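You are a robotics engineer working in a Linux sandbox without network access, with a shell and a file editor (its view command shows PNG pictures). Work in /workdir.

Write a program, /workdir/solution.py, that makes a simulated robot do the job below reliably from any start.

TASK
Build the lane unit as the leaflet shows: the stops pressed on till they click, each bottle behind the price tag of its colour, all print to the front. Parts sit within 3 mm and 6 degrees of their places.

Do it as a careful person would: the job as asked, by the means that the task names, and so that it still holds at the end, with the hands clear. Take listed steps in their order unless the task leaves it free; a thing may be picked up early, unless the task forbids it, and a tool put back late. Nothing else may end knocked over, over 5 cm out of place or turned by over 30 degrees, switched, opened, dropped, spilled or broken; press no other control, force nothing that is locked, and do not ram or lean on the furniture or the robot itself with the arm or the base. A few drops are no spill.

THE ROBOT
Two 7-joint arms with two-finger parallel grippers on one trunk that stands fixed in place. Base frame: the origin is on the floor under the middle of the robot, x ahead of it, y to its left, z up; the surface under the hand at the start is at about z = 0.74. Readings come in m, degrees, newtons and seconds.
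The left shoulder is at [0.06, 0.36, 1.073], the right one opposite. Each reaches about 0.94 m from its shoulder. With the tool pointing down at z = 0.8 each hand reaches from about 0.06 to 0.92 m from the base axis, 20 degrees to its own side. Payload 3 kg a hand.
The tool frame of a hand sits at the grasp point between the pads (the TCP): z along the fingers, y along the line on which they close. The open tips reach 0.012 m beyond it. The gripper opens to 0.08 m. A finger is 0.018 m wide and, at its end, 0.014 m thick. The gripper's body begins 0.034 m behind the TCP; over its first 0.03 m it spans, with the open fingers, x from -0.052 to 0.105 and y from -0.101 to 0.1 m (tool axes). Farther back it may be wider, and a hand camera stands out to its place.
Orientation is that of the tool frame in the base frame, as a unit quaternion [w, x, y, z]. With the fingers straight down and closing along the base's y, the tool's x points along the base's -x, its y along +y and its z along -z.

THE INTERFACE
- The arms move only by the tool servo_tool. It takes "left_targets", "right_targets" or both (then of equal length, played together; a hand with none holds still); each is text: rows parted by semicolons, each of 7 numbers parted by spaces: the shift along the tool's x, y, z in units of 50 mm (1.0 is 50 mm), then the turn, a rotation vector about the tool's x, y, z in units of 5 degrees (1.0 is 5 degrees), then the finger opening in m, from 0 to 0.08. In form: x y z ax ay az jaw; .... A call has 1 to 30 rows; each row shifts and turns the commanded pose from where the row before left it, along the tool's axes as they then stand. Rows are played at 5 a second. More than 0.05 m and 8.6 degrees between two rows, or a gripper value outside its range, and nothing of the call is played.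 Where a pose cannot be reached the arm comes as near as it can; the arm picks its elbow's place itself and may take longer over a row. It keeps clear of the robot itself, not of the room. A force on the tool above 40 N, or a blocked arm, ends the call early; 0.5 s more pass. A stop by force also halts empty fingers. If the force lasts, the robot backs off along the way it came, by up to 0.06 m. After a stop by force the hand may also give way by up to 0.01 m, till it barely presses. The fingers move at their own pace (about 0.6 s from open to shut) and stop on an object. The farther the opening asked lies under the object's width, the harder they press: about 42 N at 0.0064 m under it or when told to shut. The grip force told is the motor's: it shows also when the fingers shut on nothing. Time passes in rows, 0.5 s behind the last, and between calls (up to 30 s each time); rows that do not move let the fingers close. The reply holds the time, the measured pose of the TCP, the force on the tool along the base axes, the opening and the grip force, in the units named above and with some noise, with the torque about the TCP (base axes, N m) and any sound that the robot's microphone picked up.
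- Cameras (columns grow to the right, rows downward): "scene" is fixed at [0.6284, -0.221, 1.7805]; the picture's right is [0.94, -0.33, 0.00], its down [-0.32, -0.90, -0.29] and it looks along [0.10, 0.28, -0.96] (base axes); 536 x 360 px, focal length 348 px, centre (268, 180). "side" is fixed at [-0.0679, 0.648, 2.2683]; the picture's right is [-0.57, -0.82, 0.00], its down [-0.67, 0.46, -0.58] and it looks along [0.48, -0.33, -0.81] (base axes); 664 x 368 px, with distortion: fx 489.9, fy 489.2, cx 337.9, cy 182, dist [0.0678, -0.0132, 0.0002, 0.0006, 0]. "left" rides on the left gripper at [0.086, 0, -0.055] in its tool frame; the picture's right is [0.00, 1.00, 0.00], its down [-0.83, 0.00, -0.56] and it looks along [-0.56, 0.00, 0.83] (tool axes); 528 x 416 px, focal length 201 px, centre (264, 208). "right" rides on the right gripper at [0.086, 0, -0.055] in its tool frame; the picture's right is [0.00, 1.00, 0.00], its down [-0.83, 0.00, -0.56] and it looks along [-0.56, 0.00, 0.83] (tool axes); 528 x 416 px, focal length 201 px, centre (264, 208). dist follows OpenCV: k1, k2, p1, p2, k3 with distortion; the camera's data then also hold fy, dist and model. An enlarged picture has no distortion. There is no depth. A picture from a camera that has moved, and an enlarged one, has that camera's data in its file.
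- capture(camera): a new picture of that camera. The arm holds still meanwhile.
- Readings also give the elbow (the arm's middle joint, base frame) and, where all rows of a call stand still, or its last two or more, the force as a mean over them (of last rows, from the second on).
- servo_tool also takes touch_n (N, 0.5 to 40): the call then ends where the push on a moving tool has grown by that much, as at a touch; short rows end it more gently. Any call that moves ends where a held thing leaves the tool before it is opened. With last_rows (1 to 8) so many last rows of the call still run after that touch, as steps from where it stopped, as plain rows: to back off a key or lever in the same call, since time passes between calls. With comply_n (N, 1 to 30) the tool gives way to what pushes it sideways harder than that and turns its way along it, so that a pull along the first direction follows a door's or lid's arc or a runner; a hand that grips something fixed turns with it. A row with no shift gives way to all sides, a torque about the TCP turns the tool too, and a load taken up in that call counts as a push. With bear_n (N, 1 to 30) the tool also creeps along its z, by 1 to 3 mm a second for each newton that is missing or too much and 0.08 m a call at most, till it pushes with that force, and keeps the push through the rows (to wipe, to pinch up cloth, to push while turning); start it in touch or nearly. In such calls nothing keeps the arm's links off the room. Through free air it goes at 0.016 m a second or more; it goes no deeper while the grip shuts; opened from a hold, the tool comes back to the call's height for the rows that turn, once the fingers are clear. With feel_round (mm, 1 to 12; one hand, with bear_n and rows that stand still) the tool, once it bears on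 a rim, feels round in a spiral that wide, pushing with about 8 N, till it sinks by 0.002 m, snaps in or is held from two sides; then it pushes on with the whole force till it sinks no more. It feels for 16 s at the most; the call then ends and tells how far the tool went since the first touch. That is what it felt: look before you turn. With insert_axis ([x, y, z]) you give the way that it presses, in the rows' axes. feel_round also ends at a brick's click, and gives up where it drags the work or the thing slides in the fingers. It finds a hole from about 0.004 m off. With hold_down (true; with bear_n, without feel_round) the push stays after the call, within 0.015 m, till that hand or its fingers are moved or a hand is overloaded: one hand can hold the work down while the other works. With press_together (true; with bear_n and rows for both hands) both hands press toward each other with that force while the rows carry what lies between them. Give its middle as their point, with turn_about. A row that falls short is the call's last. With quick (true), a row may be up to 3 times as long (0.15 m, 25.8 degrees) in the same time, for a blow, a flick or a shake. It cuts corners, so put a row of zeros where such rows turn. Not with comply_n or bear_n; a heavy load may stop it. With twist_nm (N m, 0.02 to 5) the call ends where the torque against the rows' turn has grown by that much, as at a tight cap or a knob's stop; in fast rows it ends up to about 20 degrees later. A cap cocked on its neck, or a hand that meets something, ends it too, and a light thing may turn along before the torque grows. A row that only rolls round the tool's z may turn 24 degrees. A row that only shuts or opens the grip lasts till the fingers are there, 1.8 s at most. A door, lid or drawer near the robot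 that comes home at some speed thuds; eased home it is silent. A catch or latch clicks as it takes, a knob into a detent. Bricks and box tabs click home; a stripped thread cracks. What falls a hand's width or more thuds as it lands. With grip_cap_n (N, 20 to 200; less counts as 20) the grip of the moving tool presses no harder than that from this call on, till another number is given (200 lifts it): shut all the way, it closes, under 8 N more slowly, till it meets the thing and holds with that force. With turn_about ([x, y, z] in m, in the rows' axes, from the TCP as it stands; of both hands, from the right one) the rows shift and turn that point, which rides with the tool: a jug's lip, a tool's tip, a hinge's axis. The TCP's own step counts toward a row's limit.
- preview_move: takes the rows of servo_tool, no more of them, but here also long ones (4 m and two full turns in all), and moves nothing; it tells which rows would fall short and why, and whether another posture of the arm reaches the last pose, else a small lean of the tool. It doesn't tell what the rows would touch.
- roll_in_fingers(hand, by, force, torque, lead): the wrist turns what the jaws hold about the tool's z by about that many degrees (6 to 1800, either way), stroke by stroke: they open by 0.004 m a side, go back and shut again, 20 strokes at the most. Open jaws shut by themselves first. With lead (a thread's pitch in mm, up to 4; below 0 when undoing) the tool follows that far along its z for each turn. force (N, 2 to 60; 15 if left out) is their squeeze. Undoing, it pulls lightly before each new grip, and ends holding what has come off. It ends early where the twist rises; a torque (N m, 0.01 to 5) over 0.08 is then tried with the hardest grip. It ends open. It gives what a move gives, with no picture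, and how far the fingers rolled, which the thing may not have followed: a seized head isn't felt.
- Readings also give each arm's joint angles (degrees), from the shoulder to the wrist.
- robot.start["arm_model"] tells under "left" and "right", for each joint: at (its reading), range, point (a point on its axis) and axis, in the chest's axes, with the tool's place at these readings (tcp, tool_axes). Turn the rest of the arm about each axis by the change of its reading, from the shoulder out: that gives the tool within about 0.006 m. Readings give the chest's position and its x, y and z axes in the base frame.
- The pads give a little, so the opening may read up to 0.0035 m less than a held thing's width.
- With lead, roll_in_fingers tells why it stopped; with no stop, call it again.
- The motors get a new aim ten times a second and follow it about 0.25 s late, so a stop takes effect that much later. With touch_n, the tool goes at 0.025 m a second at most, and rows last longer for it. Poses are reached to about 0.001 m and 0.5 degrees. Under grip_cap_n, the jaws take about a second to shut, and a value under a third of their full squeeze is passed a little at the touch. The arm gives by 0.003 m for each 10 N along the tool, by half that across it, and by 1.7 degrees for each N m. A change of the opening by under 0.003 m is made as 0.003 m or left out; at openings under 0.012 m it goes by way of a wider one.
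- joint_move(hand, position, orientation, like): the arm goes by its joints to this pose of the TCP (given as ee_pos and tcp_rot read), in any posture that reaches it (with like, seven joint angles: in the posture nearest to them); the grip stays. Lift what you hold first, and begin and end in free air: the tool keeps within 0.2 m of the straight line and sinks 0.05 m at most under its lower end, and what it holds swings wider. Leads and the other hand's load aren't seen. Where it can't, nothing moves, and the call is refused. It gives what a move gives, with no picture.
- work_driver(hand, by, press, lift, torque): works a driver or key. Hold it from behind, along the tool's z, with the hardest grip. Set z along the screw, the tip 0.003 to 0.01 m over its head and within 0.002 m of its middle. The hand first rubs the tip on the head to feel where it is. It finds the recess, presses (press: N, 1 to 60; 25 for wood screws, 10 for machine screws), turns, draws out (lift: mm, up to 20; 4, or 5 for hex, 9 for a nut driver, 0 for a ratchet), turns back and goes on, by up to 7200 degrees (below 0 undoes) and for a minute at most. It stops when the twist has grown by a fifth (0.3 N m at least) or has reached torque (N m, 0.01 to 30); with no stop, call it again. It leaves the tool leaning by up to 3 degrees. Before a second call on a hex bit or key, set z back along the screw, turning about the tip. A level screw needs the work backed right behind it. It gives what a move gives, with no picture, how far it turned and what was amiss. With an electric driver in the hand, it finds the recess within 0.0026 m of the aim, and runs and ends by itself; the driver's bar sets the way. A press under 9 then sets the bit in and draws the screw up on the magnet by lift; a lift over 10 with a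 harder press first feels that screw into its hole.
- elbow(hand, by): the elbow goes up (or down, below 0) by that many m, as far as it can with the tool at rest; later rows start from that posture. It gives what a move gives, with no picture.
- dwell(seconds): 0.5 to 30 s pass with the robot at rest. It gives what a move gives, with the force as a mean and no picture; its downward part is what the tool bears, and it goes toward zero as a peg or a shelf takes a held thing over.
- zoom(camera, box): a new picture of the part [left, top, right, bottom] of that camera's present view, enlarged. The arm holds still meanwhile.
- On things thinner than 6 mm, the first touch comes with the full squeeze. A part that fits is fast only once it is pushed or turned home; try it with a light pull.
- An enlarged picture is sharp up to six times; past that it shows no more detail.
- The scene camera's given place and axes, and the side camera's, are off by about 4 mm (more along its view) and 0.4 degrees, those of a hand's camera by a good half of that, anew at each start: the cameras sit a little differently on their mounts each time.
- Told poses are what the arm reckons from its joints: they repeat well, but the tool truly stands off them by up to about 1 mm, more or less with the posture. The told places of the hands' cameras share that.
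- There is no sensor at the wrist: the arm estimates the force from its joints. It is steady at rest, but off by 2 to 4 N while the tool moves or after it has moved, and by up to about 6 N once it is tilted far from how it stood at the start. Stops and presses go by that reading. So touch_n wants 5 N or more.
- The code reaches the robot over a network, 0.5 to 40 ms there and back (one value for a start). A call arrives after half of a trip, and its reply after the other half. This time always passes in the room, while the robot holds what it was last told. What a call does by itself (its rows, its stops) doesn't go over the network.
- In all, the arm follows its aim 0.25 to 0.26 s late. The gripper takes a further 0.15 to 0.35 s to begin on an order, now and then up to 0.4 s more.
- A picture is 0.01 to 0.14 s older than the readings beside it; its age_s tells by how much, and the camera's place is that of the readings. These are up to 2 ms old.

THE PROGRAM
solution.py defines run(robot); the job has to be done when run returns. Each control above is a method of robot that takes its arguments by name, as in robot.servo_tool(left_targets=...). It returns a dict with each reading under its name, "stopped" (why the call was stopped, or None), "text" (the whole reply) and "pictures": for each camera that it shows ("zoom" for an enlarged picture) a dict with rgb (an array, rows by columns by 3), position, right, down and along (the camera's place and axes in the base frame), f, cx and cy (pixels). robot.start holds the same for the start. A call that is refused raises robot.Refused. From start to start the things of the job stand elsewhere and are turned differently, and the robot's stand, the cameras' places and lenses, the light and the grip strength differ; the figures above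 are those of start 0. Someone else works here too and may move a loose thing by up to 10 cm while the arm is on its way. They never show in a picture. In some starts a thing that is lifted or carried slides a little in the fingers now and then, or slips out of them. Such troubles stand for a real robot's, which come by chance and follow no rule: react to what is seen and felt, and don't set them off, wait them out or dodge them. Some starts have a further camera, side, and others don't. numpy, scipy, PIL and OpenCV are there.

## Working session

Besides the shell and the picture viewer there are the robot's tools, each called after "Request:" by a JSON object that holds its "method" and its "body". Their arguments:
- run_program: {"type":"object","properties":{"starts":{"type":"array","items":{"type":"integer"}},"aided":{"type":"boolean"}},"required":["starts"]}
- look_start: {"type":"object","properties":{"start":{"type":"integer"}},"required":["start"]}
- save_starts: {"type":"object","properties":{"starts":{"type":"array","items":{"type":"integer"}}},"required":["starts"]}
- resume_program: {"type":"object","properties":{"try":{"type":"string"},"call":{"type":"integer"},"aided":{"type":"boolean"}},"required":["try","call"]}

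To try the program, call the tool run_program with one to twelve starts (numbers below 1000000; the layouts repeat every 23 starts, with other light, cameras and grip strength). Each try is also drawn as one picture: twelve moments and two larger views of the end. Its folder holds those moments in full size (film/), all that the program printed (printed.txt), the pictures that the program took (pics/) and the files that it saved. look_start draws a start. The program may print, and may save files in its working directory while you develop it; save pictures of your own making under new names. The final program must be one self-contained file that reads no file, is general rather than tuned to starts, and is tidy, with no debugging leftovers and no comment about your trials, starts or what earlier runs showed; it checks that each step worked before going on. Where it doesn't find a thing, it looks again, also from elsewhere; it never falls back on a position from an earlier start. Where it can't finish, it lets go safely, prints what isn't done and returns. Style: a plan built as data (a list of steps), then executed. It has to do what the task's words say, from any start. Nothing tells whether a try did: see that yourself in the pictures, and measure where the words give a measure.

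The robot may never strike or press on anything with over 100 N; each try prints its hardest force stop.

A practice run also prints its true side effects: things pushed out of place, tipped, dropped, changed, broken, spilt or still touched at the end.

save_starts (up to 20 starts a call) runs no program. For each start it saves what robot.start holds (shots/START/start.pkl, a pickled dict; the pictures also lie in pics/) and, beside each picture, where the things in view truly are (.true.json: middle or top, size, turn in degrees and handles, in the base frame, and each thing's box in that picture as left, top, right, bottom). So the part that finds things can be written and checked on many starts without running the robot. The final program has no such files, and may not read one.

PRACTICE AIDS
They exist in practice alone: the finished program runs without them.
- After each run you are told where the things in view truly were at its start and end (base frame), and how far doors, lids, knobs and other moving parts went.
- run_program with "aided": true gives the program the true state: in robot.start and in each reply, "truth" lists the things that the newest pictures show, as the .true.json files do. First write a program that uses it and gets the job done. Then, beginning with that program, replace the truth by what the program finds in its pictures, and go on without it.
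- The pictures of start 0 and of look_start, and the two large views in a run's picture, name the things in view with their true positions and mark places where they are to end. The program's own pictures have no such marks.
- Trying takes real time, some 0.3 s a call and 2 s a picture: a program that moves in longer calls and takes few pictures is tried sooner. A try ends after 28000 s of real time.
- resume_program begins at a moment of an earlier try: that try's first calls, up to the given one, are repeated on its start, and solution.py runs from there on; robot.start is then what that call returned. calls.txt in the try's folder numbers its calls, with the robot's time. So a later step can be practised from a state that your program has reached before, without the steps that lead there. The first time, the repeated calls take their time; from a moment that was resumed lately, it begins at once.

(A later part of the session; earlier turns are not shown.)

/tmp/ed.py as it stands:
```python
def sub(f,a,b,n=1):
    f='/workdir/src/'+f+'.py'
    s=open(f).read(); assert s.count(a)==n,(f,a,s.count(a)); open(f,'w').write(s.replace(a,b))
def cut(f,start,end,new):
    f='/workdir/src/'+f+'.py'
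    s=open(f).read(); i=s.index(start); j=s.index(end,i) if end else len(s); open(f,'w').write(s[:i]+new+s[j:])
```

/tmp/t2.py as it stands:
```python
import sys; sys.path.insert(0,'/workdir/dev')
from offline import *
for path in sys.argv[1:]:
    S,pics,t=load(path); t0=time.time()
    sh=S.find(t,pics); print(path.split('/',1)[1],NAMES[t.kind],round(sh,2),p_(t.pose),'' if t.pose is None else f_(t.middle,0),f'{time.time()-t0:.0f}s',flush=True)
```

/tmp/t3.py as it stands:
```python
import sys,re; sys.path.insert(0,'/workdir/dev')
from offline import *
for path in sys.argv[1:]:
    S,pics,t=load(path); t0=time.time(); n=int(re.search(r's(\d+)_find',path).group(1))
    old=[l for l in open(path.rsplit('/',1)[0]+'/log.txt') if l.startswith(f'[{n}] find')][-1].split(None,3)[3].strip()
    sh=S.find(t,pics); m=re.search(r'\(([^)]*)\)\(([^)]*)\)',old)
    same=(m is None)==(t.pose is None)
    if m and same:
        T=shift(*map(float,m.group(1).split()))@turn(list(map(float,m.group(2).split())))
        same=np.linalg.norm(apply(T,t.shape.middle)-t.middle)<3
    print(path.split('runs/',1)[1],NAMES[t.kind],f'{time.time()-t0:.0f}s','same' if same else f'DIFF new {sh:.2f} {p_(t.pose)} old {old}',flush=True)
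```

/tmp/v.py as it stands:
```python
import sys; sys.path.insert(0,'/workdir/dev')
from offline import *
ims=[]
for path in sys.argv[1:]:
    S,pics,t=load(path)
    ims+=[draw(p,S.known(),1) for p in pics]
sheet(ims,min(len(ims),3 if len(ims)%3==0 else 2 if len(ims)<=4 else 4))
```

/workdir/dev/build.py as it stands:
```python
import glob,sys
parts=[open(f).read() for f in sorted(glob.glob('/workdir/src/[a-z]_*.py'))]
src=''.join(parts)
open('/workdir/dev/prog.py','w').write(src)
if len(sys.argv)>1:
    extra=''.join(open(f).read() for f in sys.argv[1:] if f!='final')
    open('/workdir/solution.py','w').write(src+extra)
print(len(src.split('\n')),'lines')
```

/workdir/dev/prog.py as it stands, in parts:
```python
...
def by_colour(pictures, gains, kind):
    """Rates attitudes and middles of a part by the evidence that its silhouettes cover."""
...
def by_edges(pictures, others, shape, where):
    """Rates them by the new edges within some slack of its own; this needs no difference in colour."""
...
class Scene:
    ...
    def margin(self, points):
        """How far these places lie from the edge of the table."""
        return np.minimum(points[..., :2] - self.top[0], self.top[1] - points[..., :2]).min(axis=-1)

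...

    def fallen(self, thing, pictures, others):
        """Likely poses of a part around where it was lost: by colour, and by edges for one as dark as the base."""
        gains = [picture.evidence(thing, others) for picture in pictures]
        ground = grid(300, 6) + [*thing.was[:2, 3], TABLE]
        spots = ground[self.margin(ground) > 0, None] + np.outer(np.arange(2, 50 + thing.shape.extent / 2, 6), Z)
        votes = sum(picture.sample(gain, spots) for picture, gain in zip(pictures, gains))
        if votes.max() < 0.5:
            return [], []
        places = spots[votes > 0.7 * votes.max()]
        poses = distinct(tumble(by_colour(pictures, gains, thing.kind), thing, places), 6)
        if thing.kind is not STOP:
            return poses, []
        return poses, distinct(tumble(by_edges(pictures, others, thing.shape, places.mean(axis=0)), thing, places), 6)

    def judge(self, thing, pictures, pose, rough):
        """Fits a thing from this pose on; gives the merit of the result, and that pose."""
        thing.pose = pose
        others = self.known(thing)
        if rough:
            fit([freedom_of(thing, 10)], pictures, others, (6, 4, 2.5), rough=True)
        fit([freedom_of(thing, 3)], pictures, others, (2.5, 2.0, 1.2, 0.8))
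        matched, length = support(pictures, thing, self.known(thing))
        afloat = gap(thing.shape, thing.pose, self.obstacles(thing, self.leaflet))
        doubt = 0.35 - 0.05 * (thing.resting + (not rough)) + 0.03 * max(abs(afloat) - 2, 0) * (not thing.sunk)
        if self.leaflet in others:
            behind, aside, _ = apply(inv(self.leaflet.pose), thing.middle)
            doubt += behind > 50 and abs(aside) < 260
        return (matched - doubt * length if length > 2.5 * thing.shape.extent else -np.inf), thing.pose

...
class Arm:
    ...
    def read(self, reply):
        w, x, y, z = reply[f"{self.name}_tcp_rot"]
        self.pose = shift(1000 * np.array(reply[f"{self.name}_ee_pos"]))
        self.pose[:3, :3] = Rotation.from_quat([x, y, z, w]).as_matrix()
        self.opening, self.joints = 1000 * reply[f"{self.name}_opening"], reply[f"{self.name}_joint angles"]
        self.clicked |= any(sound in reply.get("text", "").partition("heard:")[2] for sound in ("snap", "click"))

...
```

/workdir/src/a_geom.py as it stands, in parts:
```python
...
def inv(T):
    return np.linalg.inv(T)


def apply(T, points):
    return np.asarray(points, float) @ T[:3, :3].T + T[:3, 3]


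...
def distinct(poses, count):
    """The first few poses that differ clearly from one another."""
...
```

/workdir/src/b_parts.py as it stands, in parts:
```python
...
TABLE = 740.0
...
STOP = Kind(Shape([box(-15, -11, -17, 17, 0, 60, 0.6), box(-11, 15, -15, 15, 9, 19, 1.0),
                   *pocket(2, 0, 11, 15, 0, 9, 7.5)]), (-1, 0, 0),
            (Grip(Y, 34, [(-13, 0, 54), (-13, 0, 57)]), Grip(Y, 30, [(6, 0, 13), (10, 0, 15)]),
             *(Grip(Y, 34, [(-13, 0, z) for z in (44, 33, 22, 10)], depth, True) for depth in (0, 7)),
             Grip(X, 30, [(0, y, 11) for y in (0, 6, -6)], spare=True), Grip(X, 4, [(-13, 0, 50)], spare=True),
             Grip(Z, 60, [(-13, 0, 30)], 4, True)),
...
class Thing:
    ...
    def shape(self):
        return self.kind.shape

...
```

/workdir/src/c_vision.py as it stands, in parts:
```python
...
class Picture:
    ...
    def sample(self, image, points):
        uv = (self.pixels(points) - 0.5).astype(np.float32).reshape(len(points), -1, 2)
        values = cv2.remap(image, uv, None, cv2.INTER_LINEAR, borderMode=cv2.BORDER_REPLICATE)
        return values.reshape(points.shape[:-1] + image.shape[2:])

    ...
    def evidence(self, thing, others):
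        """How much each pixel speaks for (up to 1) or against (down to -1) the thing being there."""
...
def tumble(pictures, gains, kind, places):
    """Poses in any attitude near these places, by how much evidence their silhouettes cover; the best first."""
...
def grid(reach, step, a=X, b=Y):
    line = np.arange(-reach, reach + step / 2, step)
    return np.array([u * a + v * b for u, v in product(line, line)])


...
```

```bash
cd /workdir; export OMP_NUM_THREADS=1; python3 - <<'E'
exec(open('/tmp/ed.py').read())
cut('d_scene','    def fallen(','    def judge(','''    def fallen(self, thing, pictures, others):
        """Likely poses of a part around where it was lost: by colour, and by edges for a stop on the dark base."""
        gains = [picture.evidence(thing, others) for picture in pictures]
        ground = grid(300, 6) + [*thing.was[:2, 3], TABLE]
        spots = ground[self.margin(ground) > 0, None] + np.outer(np.arange(2, 50 + thing.shape.extent / 2, 6), Z)
        votes = sum(picture.sample(gain, spots) for picture, gain in zip(pictures, gains))

        def best(rating, votes):
            if votes.max() < 0.5:
                return []
            return distinct(tumble(rating, thing, spots[votes > 0.7 * votes.max()]), 6)

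        poses = best(by_colour(pictures, gains, thing.kind), votes)
        if thing.kind is not STOP or self.base.pose is None:
            return poses, []
        over_base = np.all(np.abs(apply(inv(self.base.pose), spots)[..., :2]) < self.base.shape.high[:2], axis=-1)
        return poses, best(by_edges(pictures, others, thing.shape, self.base.middle), votes * over_base)

''')
E
python3 dev/build.py; grep stop /tmp/new.txt | awk '{print "/workdir/runs/"$1}' > /tmp/ls.txt;  ls /workdir/runs/034_start5/s{213,232,219,238,251}_find.pkl >> /tmp/ls.txt;  (head -22 /tmp/ls.txt | xargs python3 /tmp/t3.py > /tmp/o1.txt 2>&1 &  tail -n +23 /tmp/ls.txt | xargs python3 /tmp/t3.py > /tmp/o2.txt 2>&1; wait); cat /tmp/o1.txt /tmp/o2.txt > /tmp/new2.txt; cat > /tmp/cmp.py <<'E'
import sys
old={l.split()[0]:l for l in open('/tmp/old.txt')}
for b in open(sys.argv[1]):
    a=old.get(b.split()[0],b.split()[0]+' stop 0s ?')
    x=' '.join(a.split(' old ')[0].split()[3:]); y=' '.join(b.split(' old ')[0].split()[3:])
    if x!=y: print(a.split()[0][:18],a.split()[1],'|',x.replace('DIFF new',''),'|',y.replace('DIFF new',''))
E
python3 /tmp/cmp.py /tmp/new2.txt; python3 /tmp/v.py runs/027_start53/s1577_find.pkl runs/027_start53/s304_find.pkl
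```

```text
2156 lines
027_start53/s1350_ stop | same |  0.34 (772.7 -14.0 758.2)(-51.1 -41.2 -22.8)
027_start53/s1517_ stop |  0.33 (675.2 -17.3 755.0)(2.0 90.0 -2.0) |  0.00 None
027_start53/s1577_ stop |  0.30 (617.5 -40.7 755.0)(-60.7 74.4 60.7) |  0.00 None
027_start53/s267_f stop |  0.38 (641.0 -15.8 755.0)(1.8 90.0 -1.8) |  0.38 (641.0 -15.7 755.0)(1.7 90.0 -1.7)
027_start53/s304_f stop |  0.00 None |  0.52 (766.1 -20.7 767.9)(-76.0 -40.3 -37.3)
027_start53/s371_f stop | same |  0.32 (747.1 -12.2 782.4)(-108.0 -27.3 -46.5)
027_start53/s583_f stop |  0.00 None |  0.32 (618.1 37.3 757.0)(68.7 70.3 70.3)
027_start53/s708_f stop |  0.34 (633.6 -15.8 755.0)(1.4 90.0 -1.4) |  0.31 (621.9 117.6 755.0)(1.8 90.0 -1.8)
029_start15/s207_f stop |  0.63 (705.4 -198.0 754.0)(-13.5 69.1 16.7) |  0.65 (705.9 -198.4 753.5)(-13.8 68.4 17.2)
029_start5/s132_fi stop |  0.63 (659.3 62.5 764.1)(-139.0 43.2 74.3) |  0.63 (659.2 62.5 764.1)(-139.0 43.3 74.3)
029_start5/s224_fi stop |  0.00 None |  0.45 (937.5 -13.4 803.0)(40.4 -161.6 -32.0)
029_start5/s455_fi stop | same |  0.51 (745.2 -37.5 779.6)(-70.7 -72.2 -70.6)
034_start5/s213_fi stop | ? |  0.37 (772.8 -5.8 758.1)(-2.5 -16.0 3.0)
034_start5/s219_fi stop | ? |  0.48 (772.8 -5.7 758.2)(-2.4 -15.8 3.0)
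034_start5/s232_fi stop | ? |  0.59 (772.5 -5.4 756.5)(-0.6 -15.6 3.1)
034_start5/s238_fi stop | ? |  0.55 (772.3 -5.7 756.3)(-1.6 -14.2 3.2)
034_start5/s251_fi stop | ? |  0.65 (772.6 -5.8 758.7)(-1.0 -15.7 2.9)
```

View /tmp/m.png

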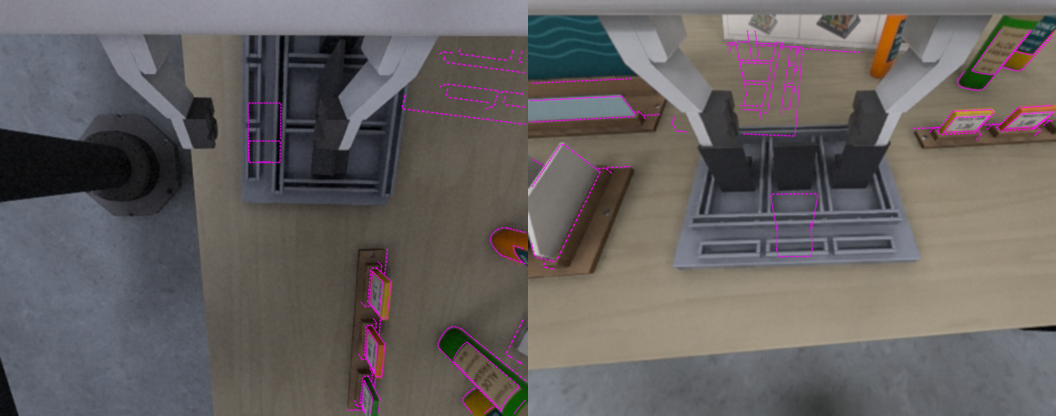

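```bash
cd /workdir; python3 dev/build.py; ls runs/034_start5/state* | head -20; grep -n "=====\|TROUBLE" runs/034_start5/log.txt | head -12; cat dev/resume.py; cat src/h_steps.py | sed -n 40,68p
```

```text
2156 lines
runs/034_start5/state028.pkl
runs/034_start5/state067.pkl
runs/034_start5/state115.pkl
runs/034_start5/state166.pkl
runs/034_start5/state200.pkl
runs/034_start5/state306.pkl
runs/034_start5/state414.pkl
runs/034_start5/state522.pkl
runs/034_start5/state630.pkl
runs/034_start5/state736.pkl
1:[28] ===== right stop 34s
28:[67] TROUBLE no grasp suits the part
29:[67] ===== left stop 87s
70:[115] ===== middle stop 174s
122:[166] ===== right stop 237s
154:[200] TROUBLE the part slipped out of the fingers
155:[200] ===== right stop 277s
206:[306] TROUBLE the part is nowhere to be seen
207:[306] ===== right stop 424s
259:[414] TROUBLE the part is nowhere to be seen
260:[414] ===== right stop 582s
312:[522] TROUBLE the part is nowhere to be seen
import sys,base64,subprocess
d=open(sys.argv[1],'rb').read()
open('/tmp/_res.py','w').write(f"import base64\n_STATE=_pk.loads(base64.b64decode({base64.b64encode(d)!r}))\n")
subprocess.run(['python3','/workdir/dev/build.py','/workdir/dev/hooks.py','/tmp/_res.py',*sys.argv[2:]])
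            options.append((price + 100 * failures[step] + 400 * failures[part], step, part))
    return min(options, key=lambda option: option[0])[1:]


def execute(cell, plan):
    """Works through the plan till a last look finds every part in its place, or a step keeps failing."""
    failures = Counter()
    for lean in (UPRIGHT, UPRIGHT, SLOT_LEAN):
        while steps := undone(cell, plan):
            if cell.scene.base.pose is None:
                cell.find_base()
            step, part = next_up(cell, steps, failures)
            try:
                cell.install(part, step.seat)
            except Trouble as trouble:
                print(f"{step.name}: {trouble}")
                failures.update([step, part])
                if failures[step] > 7:
                    return
                with suppress(Trouble):
                    cell.back_off(keep=part if failures[step] % 2 or part.kind is BOARD else None)
                if any(arm.load not in (None, part) for arm in cell.arms):
                    return
            else:
                if failures[step] and undone(cell, plan):
                    cell.inspect(UPRIGHT)
        cell.inspect(lean)
        if not undone(cell, plan):
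            return
```

```bash
cd /workdir; sed -n 198,203p runs/034_start5/calls.txt; python3 dev/resume.py runs/034_start5/state200.pkl
```

```text
198 335.6 s servo_tool
199 336.2 s preview_move
200 339.6 s servo_tool
201 339.7 s preview_move
202 344.4 s servo_tool
203 344.5 s preview_move
2156 lines
```

Request:
{"method": "resume_program", "body": {"try": "034_start5", "call": 200}}

```text
start 5: the program ran to its end; ended at 991 s after 536 calls; force stops 0; side effects: none; picture: runs/035_start5/film.png
truly, at the start (base frame, m): lane divider middle [0.665, 0.387, 0.77], turned -90.0 degrees; lane divider middle [0.665, 0.342, 0.77], turned -90.0 degrees; lane divider middle [0.665, 0.297, 0.77], turned -90.0 degrees; lane divider middle [0.665, 0.252, 0.77], turned -90.0 degrees; front fence middle [0.802, 0.33, 0.764], turned -90.0 degrees; back board middle [0.868, 0.33, 0.821], turned -90.0 degrees; price tag middle [0.745, -0.31, 0.763], turned -90.0 degrees; small shampoo bottle middle [0.797, -0.238, 0.791], turned -72.0 degrees; price tag middle [0.745, -0.16, 0.763], turned -90.0 degrees; small conditioner bottle middle [0.867, -0.284, 0.791], turned -126.0 degrees; price tag middle [0.745, -0.235, 0.763], turned -90.0 degrees; small conditioner bottle middle [0.823, -0.147, 0.791], turned -55.0 degrees; lane stop middle [0.615, -0.031, 0.755], turned -95.0 degrees; lane stop middle [0.635, -0.192, 0.755], turned 154.0 degrees; lane stop middle [0.583, -0.273, 0.77], turned -77.0 degrees
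truly, at the end (base frame, m): lane divider middle [0.778, 0.078, 0.778], turned -90.0 degrees; lane divider middle [0.778, 0.134, 0.778], turned -90.0 degrees; lane divider middle [0.778, -0.034, 0.778], turned -90.0 degrees; lane divider middle [0.778, 0.022, 0.778], turned -90.0 degrees; front fence middle [0.724, 0.05, 0.772], turned -90.0 degrees; back board middle [0.833, 0.05, 0.829], turned -90.0 degrees; price tag middle [0.698, 0.105, 0.771], turned -90.0 degrees; small shampoo bottle middle [0.745, 0.106, 0.805], turned -89.0 degrees; price tag middle [0.698, 0.05, 0.771], turned -89.0 degrees; small conditioner bottle middle [0.744, 0.05, 0.805], turned -90.0 degrees; price tag middle [0.698, -0.006, 0.771], turned -90.0 degrees; small conditioner bottle middle [0.744, -0.006, 0.805], turned -91.0 degrees; lane stop middle [0.774, 0.05, 0.784], turned -90.0 degrees; lane stop middle [0.655, -0.003, 0.762], turned -90.0 degrees; lane stop middle [0.774, -0.006, 0.784], turned -90.0 degrees
The lane unit is built.
```

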